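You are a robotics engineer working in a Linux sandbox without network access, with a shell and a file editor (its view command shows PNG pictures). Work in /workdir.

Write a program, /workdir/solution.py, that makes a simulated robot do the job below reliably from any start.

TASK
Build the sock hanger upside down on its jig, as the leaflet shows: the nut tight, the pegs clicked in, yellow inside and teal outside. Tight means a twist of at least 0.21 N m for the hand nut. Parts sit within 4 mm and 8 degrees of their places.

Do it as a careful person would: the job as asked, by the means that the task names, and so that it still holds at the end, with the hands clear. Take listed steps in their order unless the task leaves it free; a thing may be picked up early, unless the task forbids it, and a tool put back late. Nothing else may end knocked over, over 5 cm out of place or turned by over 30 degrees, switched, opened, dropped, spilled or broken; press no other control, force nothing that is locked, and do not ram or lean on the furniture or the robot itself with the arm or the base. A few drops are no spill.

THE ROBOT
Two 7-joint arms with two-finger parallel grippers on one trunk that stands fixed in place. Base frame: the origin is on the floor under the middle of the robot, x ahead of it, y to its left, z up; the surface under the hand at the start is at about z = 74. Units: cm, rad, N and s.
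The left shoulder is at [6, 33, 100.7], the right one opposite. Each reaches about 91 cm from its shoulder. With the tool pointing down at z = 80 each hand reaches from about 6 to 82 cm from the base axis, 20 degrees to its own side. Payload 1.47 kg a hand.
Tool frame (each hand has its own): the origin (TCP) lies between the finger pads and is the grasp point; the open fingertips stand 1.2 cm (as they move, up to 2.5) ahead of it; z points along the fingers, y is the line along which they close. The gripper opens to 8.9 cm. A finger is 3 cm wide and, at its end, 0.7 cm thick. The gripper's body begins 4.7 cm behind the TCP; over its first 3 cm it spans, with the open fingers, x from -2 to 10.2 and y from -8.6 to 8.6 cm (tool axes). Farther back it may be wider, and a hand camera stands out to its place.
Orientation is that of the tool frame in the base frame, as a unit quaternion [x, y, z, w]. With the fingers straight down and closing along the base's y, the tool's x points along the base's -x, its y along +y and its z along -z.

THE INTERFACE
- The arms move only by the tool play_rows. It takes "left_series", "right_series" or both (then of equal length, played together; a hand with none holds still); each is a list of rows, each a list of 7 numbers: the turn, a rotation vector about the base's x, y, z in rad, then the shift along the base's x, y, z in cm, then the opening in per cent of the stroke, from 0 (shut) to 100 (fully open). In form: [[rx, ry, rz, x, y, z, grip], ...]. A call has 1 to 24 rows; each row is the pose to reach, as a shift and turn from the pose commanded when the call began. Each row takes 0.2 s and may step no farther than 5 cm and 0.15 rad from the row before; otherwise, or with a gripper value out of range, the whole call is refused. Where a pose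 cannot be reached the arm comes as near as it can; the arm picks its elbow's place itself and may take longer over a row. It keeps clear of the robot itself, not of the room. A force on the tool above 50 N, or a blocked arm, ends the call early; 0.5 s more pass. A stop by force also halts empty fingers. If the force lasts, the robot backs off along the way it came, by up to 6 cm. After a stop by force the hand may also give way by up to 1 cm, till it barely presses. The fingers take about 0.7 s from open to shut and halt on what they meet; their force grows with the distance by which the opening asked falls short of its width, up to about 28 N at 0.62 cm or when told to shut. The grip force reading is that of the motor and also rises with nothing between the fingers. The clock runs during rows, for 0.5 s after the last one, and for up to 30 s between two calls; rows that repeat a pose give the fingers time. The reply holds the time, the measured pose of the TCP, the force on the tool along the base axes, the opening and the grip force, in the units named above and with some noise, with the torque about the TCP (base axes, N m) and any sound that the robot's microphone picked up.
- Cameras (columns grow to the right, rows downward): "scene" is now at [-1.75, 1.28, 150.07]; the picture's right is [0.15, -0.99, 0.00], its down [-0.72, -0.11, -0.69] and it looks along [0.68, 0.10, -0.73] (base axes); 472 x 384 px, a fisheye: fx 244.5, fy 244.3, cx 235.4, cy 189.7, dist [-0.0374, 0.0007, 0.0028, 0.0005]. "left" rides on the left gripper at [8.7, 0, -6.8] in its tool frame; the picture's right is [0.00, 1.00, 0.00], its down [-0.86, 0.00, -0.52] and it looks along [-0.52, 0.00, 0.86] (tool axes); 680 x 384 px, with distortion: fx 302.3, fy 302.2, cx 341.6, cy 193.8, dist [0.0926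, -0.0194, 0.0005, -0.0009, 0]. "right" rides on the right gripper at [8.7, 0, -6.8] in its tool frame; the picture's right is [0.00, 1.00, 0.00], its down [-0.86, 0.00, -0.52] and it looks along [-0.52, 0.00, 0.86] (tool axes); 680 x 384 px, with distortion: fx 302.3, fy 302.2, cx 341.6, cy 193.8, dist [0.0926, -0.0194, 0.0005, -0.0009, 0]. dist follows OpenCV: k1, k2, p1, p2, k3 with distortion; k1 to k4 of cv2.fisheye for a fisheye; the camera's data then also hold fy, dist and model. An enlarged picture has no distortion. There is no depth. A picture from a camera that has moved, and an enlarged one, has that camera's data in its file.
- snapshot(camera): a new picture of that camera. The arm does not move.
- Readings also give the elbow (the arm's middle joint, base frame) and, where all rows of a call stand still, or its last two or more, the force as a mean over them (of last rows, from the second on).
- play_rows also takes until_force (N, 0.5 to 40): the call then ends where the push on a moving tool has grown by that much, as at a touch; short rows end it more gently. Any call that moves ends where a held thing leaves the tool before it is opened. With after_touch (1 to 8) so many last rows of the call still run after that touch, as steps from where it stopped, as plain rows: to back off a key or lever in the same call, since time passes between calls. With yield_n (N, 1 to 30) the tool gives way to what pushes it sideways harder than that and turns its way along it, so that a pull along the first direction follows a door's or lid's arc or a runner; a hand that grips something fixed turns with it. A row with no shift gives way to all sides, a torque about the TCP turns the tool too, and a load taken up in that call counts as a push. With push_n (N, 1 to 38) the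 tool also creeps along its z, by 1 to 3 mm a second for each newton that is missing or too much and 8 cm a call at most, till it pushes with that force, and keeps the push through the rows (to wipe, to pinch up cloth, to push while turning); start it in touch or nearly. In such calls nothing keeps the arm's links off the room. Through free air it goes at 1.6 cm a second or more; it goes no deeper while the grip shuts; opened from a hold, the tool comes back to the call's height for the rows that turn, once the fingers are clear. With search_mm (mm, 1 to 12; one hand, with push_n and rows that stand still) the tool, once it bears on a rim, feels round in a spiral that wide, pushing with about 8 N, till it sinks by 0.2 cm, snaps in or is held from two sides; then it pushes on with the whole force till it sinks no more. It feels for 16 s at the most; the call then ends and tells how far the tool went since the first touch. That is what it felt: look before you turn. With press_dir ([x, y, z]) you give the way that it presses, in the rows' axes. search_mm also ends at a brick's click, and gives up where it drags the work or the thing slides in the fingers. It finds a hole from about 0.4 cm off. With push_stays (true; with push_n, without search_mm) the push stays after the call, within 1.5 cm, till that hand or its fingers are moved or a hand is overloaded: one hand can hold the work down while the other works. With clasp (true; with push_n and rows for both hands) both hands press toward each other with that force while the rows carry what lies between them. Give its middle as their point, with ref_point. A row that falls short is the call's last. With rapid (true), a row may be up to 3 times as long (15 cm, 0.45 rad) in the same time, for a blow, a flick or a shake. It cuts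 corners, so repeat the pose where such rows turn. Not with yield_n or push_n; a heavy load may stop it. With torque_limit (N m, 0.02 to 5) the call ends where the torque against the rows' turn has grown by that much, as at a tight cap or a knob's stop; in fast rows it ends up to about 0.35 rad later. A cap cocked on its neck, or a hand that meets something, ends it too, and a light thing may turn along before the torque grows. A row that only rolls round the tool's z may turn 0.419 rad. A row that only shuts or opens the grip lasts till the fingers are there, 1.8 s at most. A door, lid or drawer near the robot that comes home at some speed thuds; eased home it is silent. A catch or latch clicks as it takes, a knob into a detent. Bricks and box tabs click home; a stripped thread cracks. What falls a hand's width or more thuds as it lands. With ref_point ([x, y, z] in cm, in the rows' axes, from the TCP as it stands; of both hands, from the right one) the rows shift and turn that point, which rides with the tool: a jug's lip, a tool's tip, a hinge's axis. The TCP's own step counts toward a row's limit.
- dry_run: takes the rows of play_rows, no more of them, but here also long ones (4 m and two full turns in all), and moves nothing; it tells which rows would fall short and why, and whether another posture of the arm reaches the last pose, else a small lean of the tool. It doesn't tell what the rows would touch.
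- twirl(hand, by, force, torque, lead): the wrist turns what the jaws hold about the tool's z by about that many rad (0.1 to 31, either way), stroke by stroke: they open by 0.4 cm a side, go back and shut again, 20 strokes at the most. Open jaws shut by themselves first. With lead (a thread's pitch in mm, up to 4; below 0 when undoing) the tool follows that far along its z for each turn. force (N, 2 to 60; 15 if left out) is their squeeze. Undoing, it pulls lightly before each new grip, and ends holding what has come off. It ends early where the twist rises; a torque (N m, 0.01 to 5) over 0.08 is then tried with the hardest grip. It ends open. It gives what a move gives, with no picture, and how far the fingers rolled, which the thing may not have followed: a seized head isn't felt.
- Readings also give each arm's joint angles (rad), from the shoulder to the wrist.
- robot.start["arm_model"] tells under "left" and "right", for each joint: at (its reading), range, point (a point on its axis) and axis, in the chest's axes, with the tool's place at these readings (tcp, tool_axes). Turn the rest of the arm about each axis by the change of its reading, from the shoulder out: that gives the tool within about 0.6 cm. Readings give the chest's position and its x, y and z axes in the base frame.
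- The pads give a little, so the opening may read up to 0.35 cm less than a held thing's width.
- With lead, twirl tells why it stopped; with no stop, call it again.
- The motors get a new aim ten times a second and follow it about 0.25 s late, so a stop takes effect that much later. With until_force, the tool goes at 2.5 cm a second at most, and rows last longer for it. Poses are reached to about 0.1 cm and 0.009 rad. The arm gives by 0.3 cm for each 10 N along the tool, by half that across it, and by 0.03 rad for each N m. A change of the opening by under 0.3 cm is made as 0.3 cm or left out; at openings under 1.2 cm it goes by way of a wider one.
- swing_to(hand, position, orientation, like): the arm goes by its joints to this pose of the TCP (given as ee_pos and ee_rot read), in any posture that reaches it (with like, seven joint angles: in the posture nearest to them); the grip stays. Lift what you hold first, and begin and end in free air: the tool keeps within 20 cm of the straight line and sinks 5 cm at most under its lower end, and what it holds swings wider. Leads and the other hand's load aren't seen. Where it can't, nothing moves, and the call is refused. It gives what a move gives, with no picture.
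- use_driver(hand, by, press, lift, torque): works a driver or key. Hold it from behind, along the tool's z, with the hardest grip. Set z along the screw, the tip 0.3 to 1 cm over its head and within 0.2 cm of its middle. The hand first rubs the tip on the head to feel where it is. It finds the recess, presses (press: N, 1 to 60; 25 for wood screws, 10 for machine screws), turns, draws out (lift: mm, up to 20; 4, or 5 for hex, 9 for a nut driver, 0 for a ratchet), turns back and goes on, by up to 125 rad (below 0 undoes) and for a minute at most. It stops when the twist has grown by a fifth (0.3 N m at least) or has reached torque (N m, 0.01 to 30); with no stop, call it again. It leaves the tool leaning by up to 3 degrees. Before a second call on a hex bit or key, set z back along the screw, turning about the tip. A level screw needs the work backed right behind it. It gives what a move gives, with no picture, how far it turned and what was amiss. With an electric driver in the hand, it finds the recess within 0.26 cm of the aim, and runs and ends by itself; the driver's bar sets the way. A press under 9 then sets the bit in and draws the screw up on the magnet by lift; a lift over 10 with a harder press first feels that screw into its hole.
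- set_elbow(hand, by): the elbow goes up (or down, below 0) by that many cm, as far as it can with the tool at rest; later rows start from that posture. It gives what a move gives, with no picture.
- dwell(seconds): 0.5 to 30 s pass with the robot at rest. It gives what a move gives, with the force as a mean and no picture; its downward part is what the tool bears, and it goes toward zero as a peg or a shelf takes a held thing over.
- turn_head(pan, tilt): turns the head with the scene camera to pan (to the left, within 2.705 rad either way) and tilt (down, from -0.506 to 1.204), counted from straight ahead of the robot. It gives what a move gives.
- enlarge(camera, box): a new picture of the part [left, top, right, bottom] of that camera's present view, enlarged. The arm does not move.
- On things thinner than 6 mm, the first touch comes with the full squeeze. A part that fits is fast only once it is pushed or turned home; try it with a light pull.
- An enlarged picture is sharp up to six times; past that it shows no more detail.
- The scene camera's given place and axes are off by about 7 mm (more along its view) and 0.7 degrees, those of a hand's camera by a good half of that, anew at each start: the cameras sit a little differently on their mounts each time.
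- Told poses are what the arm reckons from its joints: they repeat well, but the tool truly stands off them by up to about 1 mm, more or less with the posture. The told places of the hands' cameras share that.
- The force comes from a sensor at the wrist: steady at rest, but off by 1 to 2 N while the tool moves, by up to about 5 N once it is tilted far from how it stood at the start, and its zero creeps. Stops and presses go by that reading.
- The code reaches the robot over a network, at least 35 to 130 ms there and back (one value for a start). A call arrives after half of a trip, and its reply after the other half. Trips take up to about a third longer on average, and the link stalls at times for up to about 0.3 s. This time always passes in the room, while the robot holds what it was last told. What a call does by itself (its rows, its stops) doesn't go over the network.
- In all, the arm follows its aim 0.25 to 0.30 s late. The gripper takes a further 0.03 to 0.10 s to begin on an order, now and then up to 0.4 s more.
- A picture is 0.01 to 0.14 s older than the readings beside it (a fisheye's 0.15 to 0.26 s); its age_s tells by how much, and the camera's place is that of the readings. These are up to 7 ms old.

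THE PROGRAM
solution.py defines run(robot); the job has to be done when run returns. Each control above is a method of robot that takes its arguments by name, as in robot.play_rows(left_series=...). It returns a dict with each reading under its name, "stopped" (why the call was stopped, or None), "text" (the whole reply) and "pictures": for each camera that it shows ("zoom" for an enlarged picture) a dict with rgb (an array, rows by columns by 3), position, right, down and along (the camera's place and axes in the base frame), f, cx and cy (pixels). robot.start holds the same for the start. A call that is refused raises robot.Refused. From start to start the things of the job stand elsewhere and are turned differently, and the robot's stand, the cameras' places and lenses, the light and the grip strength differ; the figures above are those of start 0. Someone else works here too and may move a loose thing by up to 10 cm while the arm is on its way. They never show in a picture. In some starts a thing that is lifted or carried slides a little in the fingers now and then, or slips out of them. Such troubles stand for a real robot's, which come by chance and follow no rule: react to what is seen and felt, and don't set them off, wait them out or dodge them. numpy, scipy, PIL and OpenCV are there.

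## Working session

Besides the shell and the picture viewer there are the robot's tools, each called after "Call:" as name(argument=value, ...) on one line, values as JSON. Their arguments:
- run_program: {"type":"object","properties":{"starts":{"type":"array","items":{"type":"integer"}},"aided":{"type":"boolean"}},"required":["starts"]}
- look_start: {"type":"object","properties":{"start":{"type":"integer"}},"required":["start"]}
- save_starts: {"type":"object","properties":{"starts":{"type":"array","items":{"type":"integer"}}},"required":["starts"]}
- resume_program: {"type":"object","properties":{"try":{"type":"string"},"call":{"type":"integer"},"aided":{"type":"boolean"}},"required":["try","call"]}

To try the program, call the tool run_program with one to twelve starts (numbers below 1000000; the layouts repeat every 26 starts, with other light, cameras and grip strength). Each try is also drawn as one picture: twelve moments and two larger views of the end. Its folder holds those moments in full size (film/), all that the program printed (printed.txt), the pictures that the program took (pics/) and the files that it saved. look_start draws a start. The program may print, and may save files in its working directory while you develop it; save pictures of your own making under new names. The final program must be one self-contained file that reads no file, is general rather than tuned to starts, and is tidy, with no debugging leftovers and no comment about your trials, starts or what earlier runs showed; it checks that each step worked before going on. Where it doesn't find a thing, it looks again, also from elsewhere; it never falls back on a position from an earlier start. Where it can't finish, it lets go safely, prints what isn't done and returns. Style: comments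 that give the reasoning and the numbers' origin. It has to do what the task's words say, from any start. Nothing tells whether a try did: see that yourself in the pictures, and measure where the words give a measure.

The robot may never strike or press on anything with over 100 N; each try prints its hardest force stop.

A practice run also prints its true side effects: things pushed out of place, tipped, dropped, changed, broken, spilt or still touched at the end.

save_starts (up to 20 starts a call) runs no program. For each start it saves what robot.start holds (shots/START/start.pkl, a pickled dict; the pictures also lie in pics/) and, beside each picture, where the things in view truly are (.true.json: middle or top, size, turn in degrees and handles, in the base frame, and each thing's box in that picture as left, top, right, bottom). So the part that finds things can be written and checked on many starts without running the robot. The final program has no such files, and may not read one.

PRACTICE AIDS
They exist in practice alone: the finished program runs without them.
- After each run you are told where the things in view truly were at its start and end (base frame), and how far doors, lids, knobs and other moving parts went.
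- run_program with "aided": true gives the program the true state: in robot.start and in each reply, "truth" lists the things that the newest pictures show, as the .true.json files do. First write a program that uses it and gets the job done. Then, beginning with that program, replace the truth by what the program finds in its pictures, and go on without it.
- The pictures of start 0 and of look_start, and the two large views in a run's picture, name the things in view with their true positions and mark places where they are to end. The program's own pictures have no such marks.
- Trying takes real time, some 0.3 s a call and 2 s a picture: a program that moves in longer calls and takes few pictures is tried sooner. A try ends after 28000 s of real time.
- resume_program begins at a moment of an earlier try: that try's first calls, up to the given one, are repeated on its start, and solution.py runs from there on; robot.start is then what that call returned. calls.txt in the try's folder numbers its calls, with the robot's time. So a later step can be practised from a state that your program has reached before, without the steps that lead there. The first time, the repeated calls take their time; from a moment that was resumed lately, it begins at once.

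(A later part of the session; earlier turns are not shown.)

```bash
cd /workdir && cat src/e_jig.py src/f_spot.py src/g_bench.py
```

```text
# ---------------------------------------------------------------- finding the jig and the leaflet
def ring_mean(image, inner, outer):
    """The mean of an image over a ring round each cell; radii in cells."""
    reach = np.linalg.norm(sheet((0, 0, 0), outer, 1), axis=-1)
    kernel = ((reach >= inner) & (reach <= outer)).astype(np.float32)
    return cv2.filter2D(image, -1, kernel / kernel.sum(), borderType=cv2.BORDER_CONSTANT)


def spot_hub(view):
    """The hub is the blue spot with wood all round it; the disc and the leaflet's drawings have none."""
    cell, points = 0.5, sheet((55, 0, JIG_TOP + 0.5), 70, 0.5)
    blue, wood = (view.plan(view.tint(name), points)[0] for name in ('blue', 'wood'))
    score = ring_mean(blue, 0, HUB_RADIUS / cell) * ring_mean(wood, 6.5 / cell, 14 / cell)
    if score.max() < 0.35:
        return None
    return np.r_[points.reshape(-1, 3)[score.argmax(), :2], JIG_TOP]


def leaflet_face(across, up):
    """Points of the leaflet's printed face, across from its middle and up its slope."""
    slope = unit(np.array([LEAFLET_SETBACK, 0, LEAFLET_HEIGHT]))
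    return np.asarray(across)[..., None] * [0, 1, 0] + np.asarray(up)[..., None] * slope


def leaflet_edges(view, pose):
    """Its foot and the lower part of its sides, where the green table lies behind them."""
    half, mix = LEAFLET_WIDTH / 2, (-2.0, 1.6, 0)
    return [Edge.straight(leaflet_face(-half, 0), leaflet_face(half, 0), leaflet_face(0, -1), mix, 0.5)] + [
        Edge.straight(leaflet_face(side * half, 1), leaflet_face(side * half, 14), (0, side, 0), mix, 0.4) for side in (-1, 1)]


def spot_leaflet(view, hub):
    """Tries places behind the jig for the one with table all round the face's lower half and none on it."""
    half = LEAFLET_WIDTH / 2
    table = np.where(view.cover([hub + JIG_RADIUS * 1.05 * spokes(24)]) > 0, 0.5, view.tint('table'))

    def border(offset):
        sides = [leaflet_face(np.full(8, side * (half + offset)), np.linspace(1.5, 12, 8)) for side in (-1, 1)]
        return np.vstack([leaflet_face(np.linspace(1 - half, half - 1, 22), np.full(22, -offset))] + sides)

    best = np.array([hub[0] + 22, hub[1], 0.0])
    for step, counts in ((1.5, (12, 14, 10)), (0.5, (4, 4, 4))):
        trials = best + grid(*[np.arange(-count, count + 1) for count in counts]) * [step, step, step / 25]
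        poses = np.tile(shift(z=TABLE), (len(trials), 1, 1))
        poses[:, :2, 3], poses[:, :3, :3] = trials[:, :2], Rotation.from_rotvec(trials[:, 2:] * UP).as_matrix()
        score = sum(np.sign(offset) * view.read(table, carry(poses, border(offset * step))).mean(1) for offset in (-2, -0.7, 0.7, 2)) / 2
        best = trials[score.argmax()]
    return poses[score.argmax()] if score.max() > 0.15 else None


HUB_RIM = Edge.circle((0, 0, 0), HUB_RADIUS, (1, 0, 0), 72)
JIG_RIM = Edge.circle((0, 0, 0), JIG_RADIUS, (-3, 3, 0), 160)


def rims(view, pose):
    """The edge of the jig's opening, and that of its plate where the plate's side is turned away."""
    outward = ((carry(pose, JIG_RIM.points) - view.eye) * (JIG_RIM.outward @ pose[:3, :3].T)).sum(1) > 0
    return [edge.only(view.shows(carry(pose, edge.points))) for edge in (HUB_RIM, JIG_RIM.only(outward))]


def hub_heading(view, centre):
    """The heading of one of the six pins: pins and ribs are the only places where the blue plate is not plain."""
    marks = np.vstack([grid([3.8, 4.0, 4.2, 4.4], [-0.9, -0.7, 0.7, 0.9], [0.3, 0.6, 0.9]),
                       barrel(0.3, 0.4, PIN_HEIGHT - 0.15, 12) + PIN_CIRCLE * X])
    angles = np.arange(720) * np.pi / 360
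    blue = cv2.GaussianBlur(view.logs[2], (0, 0), 0.04 * view.focal[0] / np.linalg.norm(view.eye - centre))
    steep = np.hypot(*np.gradient(blue)) * cv2.erode((view.tint('blue') > 0.5).astype(np.float32), np.ones((7, 7)))
    score = view.read(steep, carry(shift(*centre) @ turns(angles[:, None] * UP), marks)).mean(1)
    return angles[gaussian_filter1d(score.reshape(6, 120).sum(0), 3, mode='wrap').argmax()]


# ---------------------------------------------------------------- finding the loose parts in a picture
def ground(view, level, cell):
    """Points on a level, as far as the picture is sharp enough there."""
    height = view.eye[2] - level
    ahead = view.pose[:3, 2] * height / max(-view.pose[2, 2], 0.7)
    return sheet([*(view.eye + ahead)[:2], level], min(1.5 * height, 42), cell)


def peaks(score, least, apart):
    """The places of a score's highest values, at least so many cells apart."""
    found = []
    tops = np.argwhere((score >= least) & (score == cv2.dilate(score, np.ones((5, 5)))))
    for cell in sorted(map(tuple, tops), key=lambda cell: -score[cell]):
        if all(np.hypot(cell[0] - other[0], cell[1] - other[1]) > apart for other in found):
            found.append(cell)
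    return found


def looks_like(view, kind, pose):
    """Whether the picture has the part's colour, or a bar's ends, rings and hole, where this pose puts them."""
    if kind is BAR:
        return bar_score(view, pose[None])[0] > 0.55
    points = carry(pose, kind.face)
    shown = view.shows(points)
    return shown.mean() > 0.25 and view.read(view.tint(kind.tint), points[shown]).mean() > 0.6


def settle(view, kind, pose, span):
    """Fits a part that rests on something level; gives it, or None if it is not there."""
    middle = carry(pose, [kind.middle])[0]
    spin = 0 if kind in (DISC, NUT) else 0.2
    pose, shares = fit([view], kind.edges, pose, [span, span, 0, 0, 0, spin], (span, span / 2.5, 0.12), shift(*middle))
    return Part(kind, pose, np.linalg.norm(middle - view.eye)) if shares[0] > 0.4 and looks_like(view, kind, pose) else None


def spot_round(view, kind, level):
    """The disc or the nut: a spot of its colour and size, with none of that colour round it."""
    cell, radius = 0.3, kind.high[0]
    points = ground(view, level + (0.4 if kind is DISC else 0.9), cell)
    tint, shown = view.plan(view.tint(kind.tint), points)
    shown = shown.astype(np.float32)
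    share = ring_mean(shown, 0, radius / cell)
    score = ring_mean(tint * shown, 0, radius / cell) / np.maximum(share, 0.55) - 2 * ring_mean(tint * shown, radius / cell + 1, radius / cell + 5)
    parts = [settle(view, kind, kind.resting(points[cell], np.eye(4), level), 0.8) for cell in peaks(score, 0.5, 2 * radius / cell)[:2]]
    return [part for part in parts if part]


def whiteness(view):
    """Bright and not green: the bars stand out in it from the green table, and from the wood, which has little blue."""
    if 'white' not in view.channels:
        view.channels['white'] = view.logs[0] + view.logs[2] - view.logs[1]
    return view.channels['white']


def ridges(view, level):
    """White strips as long as a bar and darker on both sides all along: their middles and headings, best first."""
    cell = 0.3
    points = ground(view, level + BAR_HEIGHT / 2, cell)
    white, shown = view.plan(whiteness(view), points)
    size, length = white.shape[::-1], round(10.5 / cell)
    best, headings = np.zeros(white.shape, np.float32), np.zeros(white.shape)
    for angle in np.arange(36) * np.pi / 36:
        # In the turned plan, a strip with this heading runs down the columns; closing along them fills its holes.
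        spin = cv2.getRotationMatrix2D(((size[0] - 1) / 2,) * 2, -np.degrees(angle), 1.0)
        seen = cv2.blur(cv2.warpAffine(shown.astype(np.float32), spin, size), (1, 3)) > 0.99
        strip = cv2.blur(cv2.warpAffine(white, spin, size), (3, 3))
        filled = np.where(seen, cv2.morphologyEx(strip, cv2.MORPH_CLOSE, np.ones((9, 1))), np.nan)
        strip = np.where(seen, strip, np.nan)
        sides = [np.fmin(np.roll(strip, 5 * side, 1), np.roll(strip, 8 * side, 1)) for side in (-1, 1)]
        ridge = filled - np.fmax(*sides)
        known = np.isfinite(ridge)
        share = cv2.blur(known.astype(np.float32), (1, length))
        score = cv2.erode(np.where(known, ridge, 9).astype(np.float32), np.ones((length, 1))) * share * (share > 0.55)
        score = cv2.warpAffine(score, spin, size, flags=cv2.INTER_NEAREST | cv2.WARP_INVERSE_MAP)
        headings[score > best] = angle
        best = np.maximum(best, score)
    red, _, blue = view.logs
    neutral = abs(cv2.medianBlur(view.plan(red - blue, points)[0], 3)) < 0.4
    return [(points[cell], headings[cell]) for cell in peaks(best * cv2.dilate(neutral.astype(np.float32), np.ones((3, 3))), 0.1, 6)]


def bar_score(view, poses):
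    """For each pose, how plainly a bar is there: up to 0.5 for each ring and the hole, half that for each end.

    What is missing counts against it, and what is hidden does not count.
    """
    red, green, blue = view.logs

    def values(channel, points):
        points = carry(poses, points)
        return np.where(view.shows(points), view.read(channel, points), np.nan)

    def spot(channel, x, radius):
        beside = np.array([x - 1.1, x - 0.9] if x else [0.9, 1.1])[:, None] * X
        return np.tanh((values(channel, radius * spokes(8) + x * X).mean(-1) - values(channel, beside).mean(-1)) / 0.25)

    # Seen aslant, the bar's own end hides one of the two places beyond it, so the darker one counts.
    white = whiteness(view)
    face = np.fmax.reduce(values(white, np.array([1.5, 3, 4.5, 7.5, 9, 10.5])[:, None] * X), -1)
    ends = [face - values(white, [(x + out * 0.7, 0, z) for z in (0, -BAR_HEIGHT)]).min(-1) for x, out in ((BAR_FROM, -1), (BAR_TO, 1))]
    hole = spot(-green, 0, 0.2) - 1.5 * np.maximum(spot(green - red, 0, 0.4) - 0.3, 0)        # dark, and without the teal ring
    marks = np.array([spot(red - blue, SOCKET['yellow'], 0.4), spot(green - red, SOCKET['teal'], 0.4), hole])
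    return np.nansum(np.minimum(marks - 0.5, 2 * marks - 1), 0) + np.nansum(np.tanh(np.array(ends) / 0.25) - 0.5, 0) / 2


def spot_bars(view, level):
    parts = []
    for point, angle in ridges(view, level)[:16]:
        if clearance(point[None], [solid for part in parts for solid in part.solids()])[0] < 0.5:
            continue
        trials = grid(np.arange(-5, 5.1, 0.2), [-0.5, -0.25, 0, 0.25, 0.5], [-0.05, 0, 0.05], [0, np.pi])
        poses = shift(*point) @ turn(z=angle) @ shifts(trials[:, :3] * [1, 1, 0]) @ turns(trials[:, 2:].sum(1)[:, None] * UP) @ shift(*-BAR.middle)
        score = bar_score(view, poses)
        part = settle(view, BAR, poses[score.argmax()], 0.45) if score.max() > 0.85 else None
        parts += [part] if part else []
    return parts


def rack_slots():
    """Each hole of the rack in its frame, with the colour of its peg."""
    return [(shift(i * RACK_PITCH[0], j * RACK_PITCH[1]), 'yellow' if j < 0 else 'teal') for j in (-1.5, -0.5, 0.5, 1.5) for i in (-1, 0, 1)]


def spot_rack(view, slots):
    """The rack's pose at the height of the pegs' tips, from those pegs that are still in it and from its wooden board."""
    cell = 0.3
    points = ground(view, PEG_IN_RACK, cell)
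    stands = {}
    for name in PEGS:
        tint = view.tint(name)
        layers = [view.plan(tint, points + z * UP) for z in (2.0, 3.2, 4.4, 5.6, 6.8)]
        stands[name] = cv2.blur(np.mean([layer * shown for layer, shown in layers], 0) ** 2, (3, 3))
    table, shown = view.plan(view.tint('table'), points + (TABLE + RACK_SIZE[2] - PEG_IN_RACK) * UP)
    table = cv2.blur(np.where(shown, table, 0.5).astype(np.float32), (3, 3))
    board = grid([-1, -0.5, 0, 0.5, 1], [-1, 1], [0]), grid([-1, 1], [-0.6, 0, 0.6], [0])
    terms = [(stands[name], slot[:3, 3], 1.0) for slot, name in slots]
    terms += [(table, point * (np.array(RACK_SIZE) / 2 + offset), 0.1 * np.sign(offset)) for point in np.vstack(board) for offset in (-0.7, 1.5)]
    reach = round(13 / cell)
    likely = sum(stands.values()) > 0.4
    if not likely.any():
        return None
    low, high = np.maximum(np.argwhere(likely).min(0) - reach, 0), np.argwhere(likely).max(0) + reach
    high = np.minimum(high, len(points))
    padded = {id(image): np.pad(image, reach) for image, _, _ in terms}
    best = (-np.inf, None)
    for angle in np.arange(120) * np.pi / 60:
        score = 0
        for image, point, weight in terms:
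            row, column = np.round(carry(turn(z=angle), [point])[0, :2] / cell).astype(int) + reach
            score = score + weight * padded[id(image)][low[0] + row:high[0] + row, low[1] + column:high[1] + column]
        if score.max() > best[0]:
            best = score.max(), shift(*points[tuple(low + np.unravel_index(score.argmax(), score.shape))]) @ turn(z=angle)
    rack = best[1]
    return rack if np.mean([looks_like(view, PEGS[name], rack @ slot) for slot, name in slots]) > 0.8 else None


# ---------------------------------------------------------------- what stands where
BAR_SEATS = [turn(z=k * np.pi / 3) @ shift(PIN_CIRCLE, 0, BAR_HEIGHT) for k in range(6)]
NEEDED = {BAR: 6, DISC: 1, NUT: 1, PEGS['yellow']: 6, PEGS['teal']: 6}          # in the leaflet's order


class Bench:
    """Everything on the table, as it was last seen."""

    def __init__(self, centre, leaflet):
        self.jig, self.hub, self.leaflet = shift(*centre), shift(*centre), leaflet
        self.rack, self.slots = None, rack_slots()
        self.loose = []
        self.filled = {kind: set() for kind in NEEDED}
        self.swing = np.zeros(6)                     # each bar's turn about its pin; the ribs leave it 4 degrees either way

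    def seat(self, kind, k):
        if kind in (DISC, NUT):
            return self.hub @ shift(z=BAR_HEIGHT + DISC_HEIGHT + NUT_HEIGHT * (kind is NUT))
        bar = self.hub @ BAR_SEATS[k] @ turn(z=self.swing[k])
        return bar if kind is BAR else bar @ shift(SOCKET[kind.tint], 0, -PEG_PLUG)

    def fitted(self, *kinds):
        return [Part(kind, self.seat(kind, k)) for kind in kinds or NEEDED for k in sorted(self.filled[kind])]

    def racked(self):
        return [Part(PEGS[tint], self.rack @ slot) for slot, tint in self.slots] if self.rack is not None else []

    def supply(self, kind):
        return [part for part in self.loose + self.racked() if part.kind is kind]

    def lacking(self, kind):
        return NEEDED[kind] - len(self.filled[kind])

    def take(self, part):
        self.loose = [other for other in self.loose if other is not part]
        if self.rack is not None:
            self.slots = [(slot, tint) for slot, tint in self.slots if distance(self.rack @ slot, part.pose) > 1e-6]

    def legs(self):
        return [Box(self.jig, (-JIG_LEG[0], y - JIG_LEG[2], TABLE - JIG_TOP), (JIG_LEG[0], y + JIG_LEG[2], -JIG_THICK))
                for y in (-JIG_LEG[1], JIG_LEG[1])]

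    def furniture(self):
        """The jig's plate and legs, the hub with its pins and its stud, the leaflet and the rack's board."""
        centre = self.jig[:3, 3]
        solids = [Drum(centre, JIG_RADIUS, JIG_TOP - JIG_THICK, JIG_TOP - 0.15), Drum(centre, RIB_END, JIG_TOP, JIG_TOP + PIN_HEIGHT),
                  Drum(centre, NUT_BORE, JIG_TOP, JIG_TOP + STUD_HEIGHT), Easel(self.leaflet), *self.legs()]
        if self.rack is not None:
            solids.append(Box(self.rack @ shift(z=TABLE - PEG_IN_RACK), np.multiply(RACK_SIZE, [-0.5, -0.5, 0]), np.multiply(RACK_SIZE, [0.5, 0.5, 1])))
        return solids

    def solids(self, but=None):
        parts = [part for part in self.loose + self.racked() + self.fitted() if but is None or distance(part.pose, but.pose) > 1e-6]
        return self.furniture() + [solid for part in parts for solid in part.solids()]

    # ---- what hides what
    def hanger_pieces(self, *kinds):
        return [piece for part in self.fitted(*kinds) for piece in part.pieces()]

    def table_view(self, view):
        """The picture without what the jig, the hanger and the leaflet hide of the table."""
        half = LEAFLET_WIDTH / 2 + 0.7
        leaflet = np.vstack([grid([-0.7, LEAFLET_DEPTH], [-half, half], [0]), grid([LEAFLET_SETBACK - 0.7, LEAFLET_DEPTH], [-half, half], [LEAFLET_HEIGHT])])
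        legs = [carry(leg.pose, grid(*zip(-leg.half, leg.half))) for leg in self.legs()]
        return view.behind([carry(self.jig, barrel(JIG_RADIUS, -JIG_THICK, 0, 48)), carry(self.leaflet, leaflet), *legs, *self.hanger_pieces()])

    def plate_view(self, view):
        """The picture without what the hub and the hanger hide of the jig's plate."""
        return view.behind([carry(self.hub, barrel(HUB_RADIUS + 0.2, 0, PIN_HEIGHT)), carry(self.hub, barrel(0.7, 0, STUD_HEIGHT)), *self.hanger_pieces()])

    # ---- keeping track
    def scan(self, view):
        """Checks the known loose parts that this picture should show, forgets those that have gone, and adds new ones."""
        table = self.table_view(view)
        self.scan_rack(table)
        levels = {TABLE: table.behind([piece for part in self.racked() for piece in part.pieces()]), JIG_TOP: self.plate_view(view)}
        for part in list(self.loose):
            seen = levels[JIG_TOP if part.middle[2] > JIG_TOP else TABLE]
            if seen.shows(carry(part.pose, part.kind.face)).mean() > 0.5 and np.linalg.norm(part.middle - view.eye) < max(part.range, 40):
                self.loose.remove(part)
                again = settle(seen, part.kind, part.pose, 0.7)
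                self.loose += [again] if again else []
        for kind in (BAR, DISC, NUT):
            for level, seen in levels.items() if self.lacking(kind) else ():
                seen = seen.behind([piece for part in self.supply(kind) for piece in part.pieces()])
                for part in spot_bars(seen, level) if kind is BAR else spot_round(seen, kind, level):
                    self.add(part)

    def add(self, part):
        """Takes up a new sighting if a part can lie there; where there are too many, the oldest sighting is stale."""
        away = np.linalg.norm((part.middle - self.jig[:3, 3])[:2])
        if away > (JIG_RADIUS if part.middle[2] > JIG_TOP else 62) or clearance(part.middle[None], self.furniture())[0] < 0.2:
            return
        self.loose = [other for other in self.loose if np.linalg.norm(other.middle - part.middle) > 1.5] + [part]
        if len(self.supply(part.kind)) > self.lacking(part.kind):
            self.loose.remove(next(other for other in self.loose if other.kind is part.kind))

    def scan_rack(self, view):
        """Follows the rack by the pegs that are in it, and looks for it anew if they are not where they were."""
        if not self.slots:
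            return
        if self.rack is not None:
            plain = [(slot, PEGS[tint]) for slot, tint in self.slots if view.shows(carry(self.rack @ slot, PEGS[tint].face)).mean() > 0.7
                     and np.linalg.norm((self.rack @ slot)[:3, 3] - view.eye) < 45]
            if not plain or self.fit_rack(view, plain):
                return
        rack = spot_rack(view, self.slots)
        if rack is not None:
            self.rack = rack
            self.fit_rack(view, [(slot, PEGS[tint]) for slot, tint in self.slots])

    def fit_rack(self, view, pegs):
        def edges(view, pose):
            return [kind.outline(view, pose @ slot).moved(slot) for slot, kind in pegs]

        rack, _ = fit([view], edges, self.rack, [0.5, 0.5, 0, 0, 0, 0.04], (0.6, 0.25, 0.12))
        there = np.mean([looks_like(view, kind, rack @ slot) for slot, kind in pegs]) > 0.7
        self.rack = rack if there else self.rack
        return there

    def follow_hub(self, view):
        """Measures the hub anew, by its rim and by the bars on it: it spins at a touch, and has a millimetre of play.

        The disc hides the ribs, so the hub's heading is taken to be the one that most bars agree on.
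        Gives how much too high the hub seemed to be.
        """
        bars = {k: inverse(self.hub) @ self.seat(BAR, k) for k in self.filled[BAR]}
        rim_view, bar_view = view.behind(self.hanger_pieces()), view.behind(self.hanger_pieces(DISC, NUT, *PEGS.values()))
        if bars:
            angles = np.linspace(-0.5, 0.5, 101)
            poses = self.hub @ turns(angles[:, None] * UP)
            white = [view.read(whiteness(view), carry(poses, np.vstack([carry(bar, line((2.5, y, z), (11, y, z), 0.5)) for bar in bars.values()])))
                     for y, z in ((0, 0), (-1.6, -0.7), (1.6, -0.7))]
            ridge = np.clip(white[0] - np.maximum(white[1], white[2]), 0, 0.4) * (np.minimum(white[1], white[2]) > 0)
            self.hub = poses[gaussian_filter1d(ridge.mean(1) - 0.02 * abs(angles), 1.5).argmax()]

        def bar_edges(view, pose):
            found = [BAR.outline(view, pose), *RINGS.values()]
            return [edge.only(bar_view.shows(carry(pose, edge.points)) & (edge.points[:, 0] > 2.5)) for edge in found]

        def edges(view, pose):
            return [edge.moved(bar) for bar in bars.values() for edge in bar_edges(view, pose @ bar)] + rims(rim_view, pose)

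        hub, _ = fit([view], edges, self.jig @ turn(z=heading(self.hub)), [0.2, 0.2, 0.12, 0, 0, 0.05 if bars else 0], (0.5, 0.2, 0.12))
        for k, bar in bars.items():
            if (bar_edges(view, hub @ bar)[0].points[:, 0] > 6).sum() >= 8:
                pose, shares = fit([view], bar_edges, hub @ bar, [0, 0, 0, 0, 0, 0.04], (0.7, 0.25, 0.12))
                self.swing[k] += heading(inverse(hub @ bar) @ pose) * (shares[0] > 0.6)
        common = np.median(self.swing[list(bars)]) if bars else 0.0
        self.swing[list(bars)] -= common
        # A turn of the hub moves a bar's outer half a third more than the same turn about its pin.
        self.hub = shift(z=JIG_TOP - hub[2, 3]) @ hub @ turn(z=0.75 * common)
        return hub[2, 3] - JIG_TOP
```

```bash
cd /workdir && cat src/h_plan.py rec.py ed.py p.sh sum.py tr.py mock.py
```

```text
# ---------------------------------------------------------------- how to take a part and where to put it
APPROACH = 4.5                                       # from here the camera has the whole part between the open fingers
HOVER = {BAR: 3.2, DISC: 5.0, NUT: 3.6, **dict.fromkeys(PEGS.values(), 3.2)}
LEANS = np.array([0, -0.15, 0.15, -0.3, 0.3, -0.45, 0.45, -0.6, 0.6, -0.75, 0.75, -0.9, 0.9])

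Grasp = namedtuple('Grasp', 'tool held width opening cost')       # held is the part's pose in the tool frame
Target = namedtuple('Target', 'seat pose cost')                   # seat is None for a place to rest and take it anew
Plan = namedtuple('Plan', 'hand part grasp way_out target')


def grasps(part, dearest):
    """The ways to take a part with the fingers closing level, up to a cost, as a Grasp of arrays.

    A leaning tool holds with the lower corner of its fingertips. Beside the jig's rim or at the end of the arm's reach
    a part is held off the pads' middle (by side), or taken askew (by swing), so that the closing fingers turn it square.
    """
    kind, found = part.kind, []
    swings = [0] if kind in (DISC, NUT) else np.array([0, -0.15, 0.15, -0.3, 0.3, -0.45, 0.45, -0.6, 0.6, -0.9, 0.9])
    ways = grid(LEANS, (0, np.pi), swings, (1.7, 1.0), [0] if kind is BAR else np.arange(-3, 4) * 0.42)
    costs = abs(ways) @ [1.5, 0, 4, 0, 1.5] + 2 * (ways[:, 2] != 0) + 1.2 * (1.7 - ways[:, 3])
    floor = carry(part.pose, kind.corners)[:, 2].min()
    for point, axis, width, bite, cost in kind.pinches:
        point, across = carry(part.pose, [point])[0], part.pose[:3, :3] @ axis
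        if abs(across[2]) > 0.35:
            continue
        down = unit(across * across[2] - UP)
        frame = np.eye(4)
        frame[:3, :3] = np.column_stack([np.cross(across, down), across, down])
        # Where the pinched point lies on the 3 cm wide pad: off its middle, and in from its tip.
        off = np.clip(3 * np.sin(ways[:, 0]), -1.0, 1.0) + ways[:, 4]
        depth = (min(bite, point[2] - floor - 0.28) - 1.5 * abs(np.sin(ways[:, 0])) + off * np.sin(ways[:, 0])) / np.cos(ways[:, 0])
        fits = (abs(off) < 1.3) & (depth > 0.08) & (cost + costs < dearest)
        if not fits.any():
            continue
        lean, flip, swing, spare, _ = ways[fits].T
        square = frame @ turns(flip[:, None] * UP) @ turns(lean[:, None] * Y) @ shifts(
            np.column_stack([off[fits], 0 * lean, depth[fits] - tip_ahead(width)]))
        found.append(Grasp(shift(*point) @ turns(swing[:, None] * UP) @ square, inverse(shift(*point) @ square) @ part.pose,
                           np.full(len(lean), width), width / np.cos(swing) + 2.4 * abs(np.tan(swing)) + spare, cost + costs[fits]))
    return Grasp(*map(np.concatenate, zip(*found))) if found else None


def seats(bench, kind, shoulder):
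    """The free seats. Round parts go on at any spin, and pegs best with their levers along the bar, as in the leaflet.

    Those far from the shoulder are filled first, while there is still a choice among the parts.
    """
    targets = []
    for k in range(NEEDED[kind]):
        for spin in ([0] if kind is BAR else np.arange(12) * np.pi / 6) if k not in bench.filled[kind] else ():
            pose = bench.seat(kind, k) @ turn(z=spin)
            far = max(0, np.linalg.norm((carry(pose, [kind.middle])[0] - shoulder)[:2]) - 64)
            targets.append(Target(k, pose, 5.0 * (kind in PEGS.values() and abs(np.sin(spin)) > 0.1) - 0.2 * far))
    return targets


def rests(bench, kind):
    """Places on the jig's plate between the bars, which both hands reach; a peg would not stand there."""
    if kind in PEGS.values():
        return []
    targets = []
    for angle in heading(bench.hub) + (np.arange(6) + 0.5) * np.pi / 3:
        point = carry(bench.jig @ turn(z=angle), [(12.3 if kind is BAR else 11.3, 0, 0)])[0]
        if all(np.linalg.norm(part.middle - point) > 5 for part in bench.loose):
            targets += [Target(None, kind.resting(point, turn(z=angle + spin), JIG_TOP), 6.0)
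                        for spin in ((0, np.pi) if kind is BAR else np.arange(6) * np.pi / 3)]
    return targets


def hold_cost(kind, held):
    """How ill each hold suits the part's seat."""
    tool = inverse(held)
    if kind is BAR:
        # Held far from its hole, a bar turns in the fingers when it meets the pin. The camera sees most from the hole's side.
        tips = carry(tool, [(0, 0, tip_ahead(BAR_WIDTH))])[..., 0, 0]
        return np.where(tips > 9, np.inf, 0.8 * (tool[..., 0, 0] > 0))
    if kind is NUT:
        # The wrist turns it about the tool's axis.
        return np.where((tool[..., 2, 2] > -np.cos(0.07)) | (np.linalg.norm(held[..., :2, 3], axis=-1) > 0.4), np.inf, 0)
    return np.zeros(held.shape[:-2])


def put_costs(hand, kind, tools, helds, targets):
    """What it costs to bring each hold from its tool pose to each target; infinite where the arm does not reach."""
    ends = np.array([target.pose for target in targets]) @ inverse(helds)[:, None]
    slack = np.minimum(hand.slack(ends), hand.slack(shift(z=HOVER[kind] + 3) @ ends))
    costs = np.array([target.cost for target in targets]) + 0.3 * np.maximum(0, 4 - slack) + hand.effort(tools[:, None], ends)
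    costs += np.where([target.seat is not None for target in targets], hold_cost(kind, helds)[:, None], 0)
    return np.where((slack > 0.5) & (ends[..., 2, 2] < -0.5), costs, np.inf)


def can_put(held, width, target, solids, least=0.0):
    """Whether the hand has room to come down on the target and to open there."""
    return room_for(shifts(np.array([0, 1.5, 3, 5, 8])[:, None] * UP) @ target.pose @ inverse(held), width + 1.2, solids).min() > least


def way_out(hand, part, grasp, solids):
    """The poses by which hand and part get to where they can rise freely, as from under the jig's rim; None if there are none."""
    if room_for(grasp.tool @ shifts(np.linspace(-APPROACH, 0, 4)[:, None] * UP), grasp.opening, solids).min() < 0:
        return None
    load = carry(grasp.tool @ grasp.held, part.kind.skin)
    racked = part.kind in PEGS.values() and part.upright
    first = UP * (PEG_PLUG + 0.25 if racked else 0.3)
    gap = clearance(load + first, solids).min()
    if gap < 0.1 and np.linalg.norm(turn_between(grasp.tool @ grasp.held, part.pose)) > 0.01:
        return None
    backs = [-far * grasp.tool[:3, 2] for far in (3, 6, 9)]
    for aside in [UP] + backs + [far * ray + rise * UP for far in (1.5, 3, 5, 8, 11) for rise in (1.5, 3.5) for ray in spokes(12)]:
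        offsets = first + np.vstack([line(0 * UP, aside, 1.0), line(aside, aside + 8 * UP, 1.2)])
        path = shifts(offsets) @ grasp.tool
        if (clearance(load + offsets[:, None], solids).min() > min(gap - 0.02, 0.35) and hand.slack(path).min() > 0
                and room_for(path, grasp.width, solids).min() > 0):
            return [shift(*first) @ grasp.tool, shift(*first + aside) @ grasp.tool]
    return None


def nearest_shoulder(hands, parts):
    return min((hand.shoulder for hand in hands), key=lambda shoulder: sum(np.linalg.norm(part.middle - shoulder) for part in parts))


def plan_transfer(bench, hands, parts, targets, dearest, shunned=()):
    """The cheapest way to take one of the parts to one of the targets, or None.

    Reach is weighed for all ways at once; room takes longer and is checked in the order of cost.
    Tool poses near the shunned ones have failed before.
    """
    ways = []
    for part in parts if targets else ():
        grasp = grasps(part, dearest)
        for hand in hands if grasp else ():
            slack = np.min([hand.slack(tool) for tool in (grasp.tool, grasp.tool @ shift(z=-APPROACH), shift(z=8) @ grasp.tool)], 0)
            cost = grasp.cost + 0.3 * np.maximum(0, 4 - slack) + hand.effort(hand.pose, grasp.tool) + 0.6 * hand.parked
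            for pose in shunned:
                cost = cost + 2 * np.exp(-((grasp.tool - pose)[:, :3] ** 2 * [4, 4, 4, 0.1]).sum((1, 2)))
            reached = np.flatnonzero(slack > 0.5)
            costs = cost[reached, None] + put_costs(hand, part.kind, grasp.tool[reached], grasp.held[reached], targets)
            ways += [(row.min(), hand, part, Grasp(*(field[k] for field in grasp)), row) for k, row in zip(reached, costs)]
    best, solids = (np.inf, None), {part: bench.solids(but=part) for part in parts}
    for least, hand, part, grasp, row in sorted(ways, key=lambda way: way[0]):
        if least >= best[0]:
            break
        out = way_out(hand, part, grasp, solids[part])
        for index in np.argsort(row) if out else ():
            if row[index] < best[0] and can_put(grasp.held, grasp.width, targets[index], solids[part]):
                best = row[index], Plan(hand, part, grasp, out, targets[index])
    return best[1]


def useful_rests(bench, hands, kind):
    """The resting places from which the part can go on to a seat with a plain grasp."""
    goals = seats(bench, kind, bench.jig[:3, 3])
    return [rest for rest in rests(bench, kind) if plan_transfer(bench, hands, [Part(kind, rest.pose)], goals, 1.5)]


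def plan_next(bench, hands, kind, shunned):
    """Plain grasps come before awkward ones, and for each of those the direct way before the one by a resting place."""
    parts = bench.supply(kind)
    goals = seats(bench, kind, nearest_shoulder(hands, parts))
    stops = functools.lru_cache(maxsize=None)(lambda: useful_rests(bench, hands, kind))
    for dearest in (2.0, 4.0, 6.0, np.inf):
        plan = plan_transfer(bench, hands, parts, goals, dearest, shunned) or plan_transfer(bench, hands, parts, stops(), dearest, shunned)
        if plan:
            return plan
    return None


def plan_put(bench, hand, kind, held, targets):
    """The best target for what the hand holds as it does now, or None; the fingers' gap may be used up for that."""
    costs = put_costs(hand, kind, hand.pose[None], held[None], targets)[0] if targets else []
    solids = bench.solids()
    return next((targets[k] for k in np.argsort(costs) if np.isfinite(costs[k]) and can_put(held, hand.span, targets[k], solids, -0.22)), None)


def vantage(bench, hands, points, far):
    """A hand and a tool pose from which its camera sees most of the points past the jig and the leaflet, from this far."""
    tilt, bearing, roll = grid([0.1, 0.35, 0.6, 0.85], np.arange(12) * np.pi / 6, np.arange(12) * np.pi / 6).T
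    # The fingers hide the lower third of the picture, so the camera aims 0.15 rad under the points.
    cameras = (shift(*points.mean(0)) @ turns(bearing[:, None] * UP) @ turns(tilt[:, None] * Y) @ turns(roll[:, None] * UP)
               @ shift(z=far) @ turn(x=np.pi - 0.15))
    sights = np.linspace(points + UP, cameras[:, None, :3, 3], 25)[1:]
    hidden = (clearance(sights, bench.furniture()).min(0) < 0.2).mean(1)
    ways = []
    for hand in hands:
        tools = cameras @ inverse(hand.mount)
        costs = 5 * hidden + tilt + (1 + tools[:, 2, 2]) * 3 + 2 * hand.effort(hand.pose, tools) + 0.3 * hand.parked
        ways += [(cost, hand, tool) for cost, tool, slack in zip(costs, tools, hand.slack(tools)) if slack > 2 and tool[2, 2] < -0.65]
    solids = bench.solids()
    for _, hand, tool in sorted(ways, key=lambda way: way[0]):
        if room_for(tool[None], STROKE, solids)[0] > 2.5:
            return hand, tool
    return None, None


import pickle as _pk, traceback as _tb, time as _tm
_KINDS={k.name:k for k in NEEDED}
class Rec:
    def __init__(s,robot):
        s._r=robot; s.start=robot.start; s.Refused=robot.Refused; s.log=[('start',{},robot.start)]; s.states={}; s.base=0
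        if '_STATE' in globals():
            st=_pk.loads(_STATE); s.base=st['call']; s.start=dict(s.dwell(seconds=0.5)); s.start['arm_model']=st['arm_model']
    def __getattr__(s,name):
        f=getattr(s._r,name)
        def g(**k):
            r=f(**k); s.log.append((name,k,r)); return r
        return g
def _dump(job):
    b=job.bench; R=job.robot; call=len(R.log)-1+R.base
    R.states[call]=_pk.dumps(dict(call=call,arm_model=R.start['arm_model'],hands=[(h.mount,h.sag,h.parked,h.opening) for h in job.hands],
        bench={k:v for k,v in b.__dict__.items() if k not in('loose','filled')},loose=[(p.kind.name,p.pose,p.range) for p in b.loose],filled={k.name:v for k,v in b.filled.items()}))
    return call
def _load(job):
    st=_pk.loads(_STATE); b=job.bench=Bench(np.zeros(3),np.eye(4)); b.__dict__.update(st['bench'])
    b.loose=[Part(_KINDS[n],p,r) for n,p,r in st['loose']]; b.filled={_KINDS[n]:v for n,v in st['filled'].items()}
    for h,(h.mount,h.sag,h.parked,h.opening) in zip(job.hands,st['hands']): h.note(h.reply)
_transfer=Job.transfer
def _tr(self,kind):
    print('@',_dump(self),kind.name,'cpu %.0f'%_tm.process_time()); return _transfer(self,kind)
Job.transfer=_tr
if '_STATE' in globals(): Job.survey=_load
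_run=run
def run(robot):
    robot=Rec(robot)
    try: _run(robot)
    except Exception: print(_tb.format_exc()[-1500:])
    finally:
        _pk.dump(robot.log,open('log.pkl','wb')); _pk.dump(robot.states,open('states.pkl','wb'))
def sub(f,a,b,n=1):
    s=open('src/'+f).read(); assert s.count(a)>=1,(f,a); assert n==0 or s.count(a)==n,(f,a,s.count(a)); open('src/'+f,'w').write(s.replace(a,b))
def between(f,a,b,new):
    s=open('src/'+f).read(); i=s.index(a); j=s.index(b,i) if b else len(s); open('src/'+f,'w').write(s[:i]+new+s[j:])
#!/bin/bash
for r in "$@"; do echo "== $r"; grep -v '^ *\(~\|\^\)' /workdir/runs/$r/printed.txt | cut -c1-190; done
import sys,pickle,numpy as np
from dev import *
L=pickle.load(open(sys.argv[1]+'/log.pkl','rb'))
a,b=(int(sys.argv[2]),int(sys.argv[3])) if len(sys.argv)>3 else (0,len(L))
for i,(n,k,r) in list(enumerate(L))[a:b]:
    if 'left_ee_pos' not in r: print(i,n,k); continue
    s='left' if 'left_series' in k or k.get('hand')=='left' else 'right'
    o={x:y for x,y in k.items() if 'series' not in x}
    rows=k.get(s+'_series',[])
    print(i,n,s[0],len(rows),o,'t',r['t'],np.array(r[s+'_ee_pos']),'w',r[s+'_grip_width'],'F',np.array(r[s+'_contact_force']),'j',np.array(r[s+'_joint angles']).round(2),(r['stopped'] or '')[:150],r.get('heard') or '')
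import sys
from dev import *
L=pickle.load(open(sys.argv[1]+'/log.pkl','rb')); name=sys.argv[2] if len(sys.argv)>2 else 'hanger arm'
last=None
for i,(n,k,r) in enumerate(L):
    T=[t for t in r.get('truth',[]) if name in t['name'] and t['centre'][2]>(81 if 'peg' not in name else 80)]
    s=' | '.join('%.1f %.1f %.1f y%d t%d'%(*t['centre'],t['yaw'],t['tilt']) for t in sorted(T,key=lambda t:(t['yaw']+15)%360))
    if T and s!=last: print(i,n[:4],r.get('t',''),s); last=s
from dev import *
import types,time,sys
lay=pickle.load(open('my/lay.pkl','rb')); sc=pickle.load(open('my/scene.pkl','rb'))
def bench_of(s,hd=0.3):
    st=pickle.load(open(f'shots/{s}/start.pkl','rb')); rb=types.SimpleNamespace(start=st)
    hub,lf=sc[s]; hub=np.r_[hub[:2]-[.3,0],JIG_TOP]; B=Bench(hub,lf); B.hub=B.hub@turn(z=hd); B.slots=[]; pegs=[]
    for t in lay[s][1]:
        c=np.array(t['centre']); p=shift(*c)@turn(z=np.radians(t['yaw']))
        if 'arm' in t['name']: B.loose.append(Part(BAR,p@shift(-6.2,0,.7)))
        elif 'disc' in t['name']: B.loose.append(Part(DISC,p@shift(z=.8)))
        elif 'nut' in t['name']: B.loose.append(Part(NUT,p@shift(z=.7)))
        elif 'peg' in t['name']: pegs.append((p@shift(z=-3.6),t['name'].split()[0]))
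    best=None
    for f in (0,np.pi):
        for sl,n in rack_slots():
            if n!=pegs[0][1]: continue
            R=pegs[0][0]@turn(z=f)@inverse(sl)
            e=sum(min(distance(R@q,p) for q,m in rack_slots() if m==k) for p,k in pegs)
            if best is None or e<best[0]: best=e,R
    B.rack=best[1]; B.rack[2,3]=PEG_IN_RACK; B.slots=rack_slots()
    return [Hand(rb,'left'),Hand(rb,'right')],B
if __name__=='__main__':
  for s in map(int,sys.argv[1:]):
    hands,B=bench_of(s,0.3+s); o=[]; t0=time.time()
    for kind in SEATS:
        while B.lacking(kind) and B.supply(kind):
            t=time.time()
            P=plan_next(B,hands,kind,())
            if P is None: o.append(f'!!{kind.name}x{len(B.supply(kind))}'); break
            B.take(P.part); g=P.grasp; P.hand.pose=shift(z=6)@P.target.pose@inverse(g.held)
            for h in hands: h.parked=h is not P.hand
            lean=np.arccos(min(1,-g.tool[2,2])); sw=np.linalg.norm(turn_between(g.tool@g.held,P.part.pose)); aside=np.linalg.norm((P.way_out[1]-g.tool)[:2,3])
            x=inverse(g.held)@[0,0,2.5,1]
            o.append(kind.name[0]+P.hand.side[0].upper()+(f'l{lean:.2f}' if lean>.01 else '')+(f's{sw:.1f}' if sw>.01 else '')+(f'a{aside:.0f}' if aside>.01 else '')+('X' if abs(g.held[1,1])<.5 and 'peg' in kind.name else '')+('>rest' if P.target.seat is None else '*' if 'peg' in kind.name and abs(np.sin(heading(P.target.pose)-heading(B.hub)-P.target.seat*np.pi/3))>.1 else '')+(f'({time.time()-t:.0f}s)' if time.time()-t>3 else ''))
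            if P.target.seat is None: B.loose.append(Part(kind,P.target.pose))
            else: B.filled[kind].add(P.target.seat)
    print(s,' '.join(o),'%.0fs'%(time.time()-t0),flush=True)
```

```bash
cd /workdir && ls runs runs/022_start1 && grep -v '^@' runs/022_start1/printed.txt | head -150
```

```text
runs:
003_start0
004_start0
005_start0
007_start0
008_start0
009_start0
010_start0
011_start0
012_start0
013_start0
014_start0
015_start0
016_start0
016_start1
017_start0
018_start0
018_start1
019_start1
019_start3
020_start1
021_start1
022_start1

runs/022_start1:
calls.txt
film
film.png
log.pkl
pics
printed.txt
solution.py
states.pkl
pick yellow peg right [ 37.52 -21.49  78.35] -97.2 lean 0.00 open 2.9 cost 0.0 seat 4 t 376.3
 hold [-0.07  0.01  0.08] [-0.004 -0.012  0.002] [1.] True 1.2
 hold2 [-0.04  0.01  0.01] [-0.002 -0.006  0.001] [1.]
 socket [-0.08  0.13 -0.  ] [1. 1.]
 aim [ 0.04 -0.02 -0.07] [ 0.003  0.002 -0.017] hub [45.83 -1.19] 28.3 sag -0.13
 down 0.81 [ 0.3 -0.1 -0.5] None
  push 0.79 [-0.5 -1.1  4.6] [ 0.08 -0.  ]  
  push 0.71 [-0.2 -1.8  7.3] [ 0.06 -0.06]  
  push 0.69 [ 0.6 -2.8  7.9] [ 0.05 -0.01]  
  push 0.68 [ 0.5 -2.4  9.6] [ 0.04 -0.02]  
  push 0.70 [ 1.7 -0.9  4.3] [-0.    0.03]  
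  push 0.69 [ 1.6 -0.4  3. ] [-0.08  0.06]  
  push 0.69 [-0.8 -0.5  4.5] [-0.1   0.01]  
  push 0.69 [-0.6 -0.3  1.4] [-0.02  0.01]  
 search 0.51 [ 0.47 -0.47  7.73] [-0.15, -0.15, -0.19] 
  push 0.48 [ 1.5  0.6 15. ] [ 0.1  -0.01]  
  push 0.08 [ 2.7  1.4 14.6] [ 0.08 -0.03] snap 
  push 0.08 [2.7 1.5 7.1] [-0.21  0.01]  
  push 0.08 [1.  2.4 4. ] [-0.2   0.01]  
  push 0.08 [-1.9  2.2  3.8] [-0.17 -0.02]  
  push 0.09 [-1.6  1.8  2.2] [-0.04 -0.01]  
  push 0.09 [-1.   2.2  0.3] [ 0.03 -0.06]  
 swing [ 0.   0.   0.   0.6  0.  -0.7]
 after True [45.91 -1.27] 29.2 sag -0.13
pick yellow peg right [ 33.35 -20.97  78.35] -97.2 lean 0.00 open 2.9 cost 0.0 seat 3 t 429.4
 hold [-0.15 -0.01 -0.1 ] [ 0.006 -0.004 -0.   ] [0.96] True 1.2
 hold2 [-0.22 -0.01 -0.01] [ 0.005 -0.    -0.   ] [0.93]
 socket [ 0.01 -0.    0.  ] [1. 1.]
 aim [0.24 0.15 0.12] [ 0.002 -0.003  0.019] hub [45.87 -1.09] 30.3 sag -0.05
 down 0.69 [ 0.5 -0.4  0.5] None
  push 0.68 [ 0.1 -1.4  5.8] [0.07 0.03]  
  push 0.68 [-1.7 -1.7 10.5] [0.07 0.01]  
  push 0.57 [ 0.9 -0.3  2.9] [-0.12  0.05]  
  push 0.61 [-0.3  0.5  1. ] [-0.03 -0.11]  
 search 0.29 [ 0.8  -0.65  7.82] [-0.21, -0.02, -0.17] 
  push 0.27 [ 2.  -4.4 16.2] [ 0.01 -0.03]  
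  push 0.17 [-0.2 -5.8 23.5] [0.05 0.  ]  
  push -0.24 [-0.9 -5.9 24.2] [0.01 0.02] snap 
  push -0.23 [ 4.1 -1.2  7.3] [-0.05 -0.01]  
  push -0.23 [6.1 1.2 0.5] [-0.04  0.02]  
 swing [ 0.   0.   0.   1.1 -1.6 -0.8]
 after True [45.78 -1.14] 32.8 sag -0.06
pick yellow peg right [ 36.97 -25.94  78.35] -97.1 lean 0.00 open 2.9 cost 0.0 seat 2 t 477.2
 hold [-0.14  0.    0.06] [ 0.001 -0.012  0.001] [0.93] True 1.2
 hold2 [-0.15  0.    0.01] [ 0.    -0.003  0.001] [0.93]
 socket [0.06 0.03 0.  ] [1. 1.]
 aim [-0.08  0.04  0.07] [-0.003  0.001  0.01 ] hub [45.77 -1.14] 32.5 sag 0.02
 down 0.63 [ 0.7  0.  -0.1] None
  push 0.52 [ 0.  -1.6  4.8] [0.04 0.  ]  
  push 0.47 [-0.5 -2.1  7. ] [0.04 0.01]  
  push 0.46 [ 0.7 -1.7  8.1] [0.05 0.01]  
  push 0.44 [-0.1 -1.8  9.7] [0.01 0.01]  
  push 0.28 [-1.1 -4.  14.6] [ 0.02 -0.01]  
  push 0.20 [-1.4 -4.8 19.7] [0.04 0.01]  
  push -0.17 [-0.6 -4.6 19.6] [0.11 0.08] snap 
  push -0.17 [3.9 0.7 7.1] [ 0.01 -0.01]  
  push -0.18 [4.7 1.  3.3] [-0.03 -0.1 ]  
  push -0.18 [ 3.9 -0.6  2.4] [-0.03 -0.08]  
  push -0.18 [ 3.9 -1.9  1.4] [-0.04 -0.07]  
 swing [ 1.1  1.2  1.7 -1.7 -1.1 -1.3]
 straightened [ 2.9 -3.   2.3] None
 after True [45.79 -1.07] 32.9 sag 0.00
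pick yellow peg right [ 32.82 -25.42  78.35] -97.3 lean 0.00 open 2.9 cost 0.0 seat 1 t 513.0
 hold [-0.13  0.   -0.11] [0.002 0.009 0.001] [0.94] True 1.2
 hold2 [-0.15 -0.   -0.  ] [ 0.002 -0.     0.   ] [0.88]
 socket [-0.01 -0.01 -0.  ] [1. 1.]
 aim [ 0.06  0.17 -0.03] [ 0.005 -0.004  0.004] hub [45.87 -1.03] 33.1 sag -0.01
 down 0.79 [0.3 0.2 0. ] None
  push 0.74 [-0.3 -1.5  4.4] [0.04 0.03]  
  push 0.67 [-0.7 -1.9  6.6] [0.05 0.04]  
  push 0.64 [-0.1 -1.8  8.9] [-0.   -0.01]  
  push 0.63 [ 0.9 -1.3  8.2] [0.06 0.03]  
  push 0.63 [ 0.9 -1.4  9.6] [0.04 0.03]  
  push 0.62 [2.3 0.3 5. ] [-0.04  0.01]  
  push 0.62 [1.2 0.8 3.8] [-0.09  0.01]  
  push 0.62 [0.1 0.9 2.6] [-0.07  0.01]  
  push 0.62 [-0.2  0.6  3. ] [-0.08 -0.  ]  
  push 0.63 [-0.5  1.2  2.2] [ 0.06 -0.07]  
 search 0.59 [ 0.88 -0.04  7.82] [-0.11, 0.17, -0.05] 
  push 0.49 [-1.7 -5.7 14. ] [0.06 0.03]  
  push 0.39 [-2.3 -5.6 18.4] [0.02 0.14]  
  push 0.33 [-1.9 -4.6 22.7] [0.08 0.14]  
  push -0.09 [-0.3 -2.4 20.9] [0.03 0.13] snap 
  push -0.09 [ 2.4  2.5 10.4] [-0.08  0.06]  
  push -0.07 [1.9 3.8 4.6] [-0.16  0.01]  
  push -0.07 [0.6 4.4 3.4] [-0.14 -0.01]  
  push -0.06 [-1.3  2.9  3.2] [-0.03 -0.07]  
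  push -0.06 [-1.4  2.6  2.2] [ 0.01 -0.06]  
  push -0.06 [0.4 2.8 0. ] [ 0.02 -0.1 ]  
 swing [ 1.   1.7  3.3 -1.2 -1.  -1.1]
 straightened [-0.6  2.2  0. ] None
 after True [45.91 -1.09] 32.8 sag 0.06
pick yellow peg right [ 36.39 -30.42  78.35] -97.1 lean 0.00 open 2.9 cost 0.0 seat 5 t 576.7
 hold [-0.08  0.    0.1 ] [-0.001 -0.012  0.   ] [1.] True 1.2
 hold2 [-0.04  0.    0.01] [-0.001 -0.005  0.   ] [1.]
 socket [ 0.05 -0.04  0.  ] [1. 1.]
 aim [ 0.04 -0.04 -0.07] [0.005 0.01  0.002] hub [45.92 -1.07] 32.8 sag 0.02
 down 0.64 [ 0.6 -0.1 -0.2] None
  push 0.62 [-1.2 -0.8  3.8] [0.07 0.11]  
  push 0.47 [-1.  -0.6  5.9] [0.06 0.08]  
  push 0.47 [-0.4  0.4  6.7] [0.08 0.04]  
  push 0.42 [0.3 0.6 8.5] [0.08 0.06]  
  push 0.42 [1.4 1.  7.9] [ 0.03 -0.02]  
  push 0.40 [1.6 0.8 9.6] [0.05 0.03]  
  push -0.02 [2.2 1.1 9.3] [-0.02  0.  ] snap 
  push -0.02 [2.7 1.6 5.4] [-0.07 -0.06]  
  push -0.03 [1.8 0.1 3.6] [-0.07 -0.09]  
  push -0.03 [ 0.  -0.8  3.1] [-0.08 -0.07]  
  push -0.03 [-0.5 -0.7  2.5] [-0.06  0.04]  
  push -0.03 [0.2 0.  0.5] [-0.06  0.03]  
 swing [ 0.7  2.1  3.7 -0.9 -0.7 -0.9]
 after True [45.75 -1.04] 32.6 sag 0.13
pick yellow peg right [ 32.25 -29.87  78.35] -97.1 lean 0.00 open 2.9 cost 0.0 seat 0 t 611.0
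 hold [-0.18  0.   -0.1 ] [-0.001  0.043  0.001] [1.] True 1.2
 hold2 [-0.03  0.    0.01] [-0.001 -0.002  0.001] [0.87]
 socket [-0.    0.01 -0.  ] [1. 1.]
 aim [ 0.16  0.12 -0.05] [0.005 0.002 0.01 ] hub [45.82 -0.98] 32.6 sag 0.06
 down 0.73 [0.8 0.2 0.1] None
  push 0.72 [0.6 1.2 3.8] [0.01 0.08]  
  push 0.64 [1.3 1.7 5.8] [-0.    0.06]  
  push 0.59 [0.9 1.  7.7] [0.07 0.  ]  
  push 0.58 [2.  1.8 8.5] [0.02 0.05]  
  push 0.57 [2.2 1.8 9.6] [0.05 0.02]  
  push 0.45 [ 1.1  1.2 13.2] [0.06 0.07]  
  push 0.37 [ 0.9  0.8 17.2] [0.04 0.05]  
  push -0.05 [ 1.2  1.1 17. ] [-0.   -0.01] snap 
  push -0.05 [3.3 3.  9.1] [-0.01 -0.06]  
  push -0.06 [4.9 4.  4.6] [-0.   -0.07]  
  push -0.06 [4.9 3.2 3.3] [-0.   -0.06]  
  push -0.06 [4.3 2.6 1.8] [-0.02 -0.06]  
  push -0.06 [4.8 2.1 1.4] [-0.02 -0.1 ]  
 swing [ 0.9  2.2  3.7 -0.9 -0.9 -1.6]
 after True [45.83 -1.  ] 32.7 sag 0.05
pick teal peg right [ 45.85 -22.54  78.35] -97.1 lean 0.00 open 2.9 cost 0.0 seat 4 t 648.6
 hold [-0.06 -0.    0.07] [ 0.001 -0.02  -0.   ] [1.] True 1.2
 hold2 [-0.08 -0.    0.01] [ 0.001 -0.004 -0.   ] [1.]
 socket [ 0.08 -0.   -0.  ] [1. 1.]
 aim [-0.04  0.02  0.18] [ 0.006 -0.002 -0.001] hub [45.82 -0.92] 32.6 sag 0.14
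 down 0.53 [ 0.5  0.  -0.4] None
  push 0.49 [-0.9 -1.6  4.5] [ 0.08 -0.01]  
  push 0.42 [-1.7 -1.7  7.8] [ 0.07 -0.01]  
  push 0.42 [-0.4 -1.8  8.3] [0.07 0.  ]  
  push 0.34 [ 0.5 -2.   8.4] [0.07 0.02]  
  push 0.34 [ 0.8 -2.6  9.2] [ 0.09 -0.02]  
  push 0.32 [ 2.4 -2.2 10. ] [0.05 0.01]  
  push 0.22 [ 1.3 -3.2 14.7] [0.03 0.04]  
  push -0.19 [ 2.  -2.  14.2] [0.03 0.01] snap 
  push -0.20 [ 2.4 -0.7  6.9] [-0.14  0.01]  
  push -0.20 [1.1 0.1 4.1] [-0.17  0.03]  
  push -0.20 [-1.1 -0.1  3.8] [-0.15  0.02]  
```

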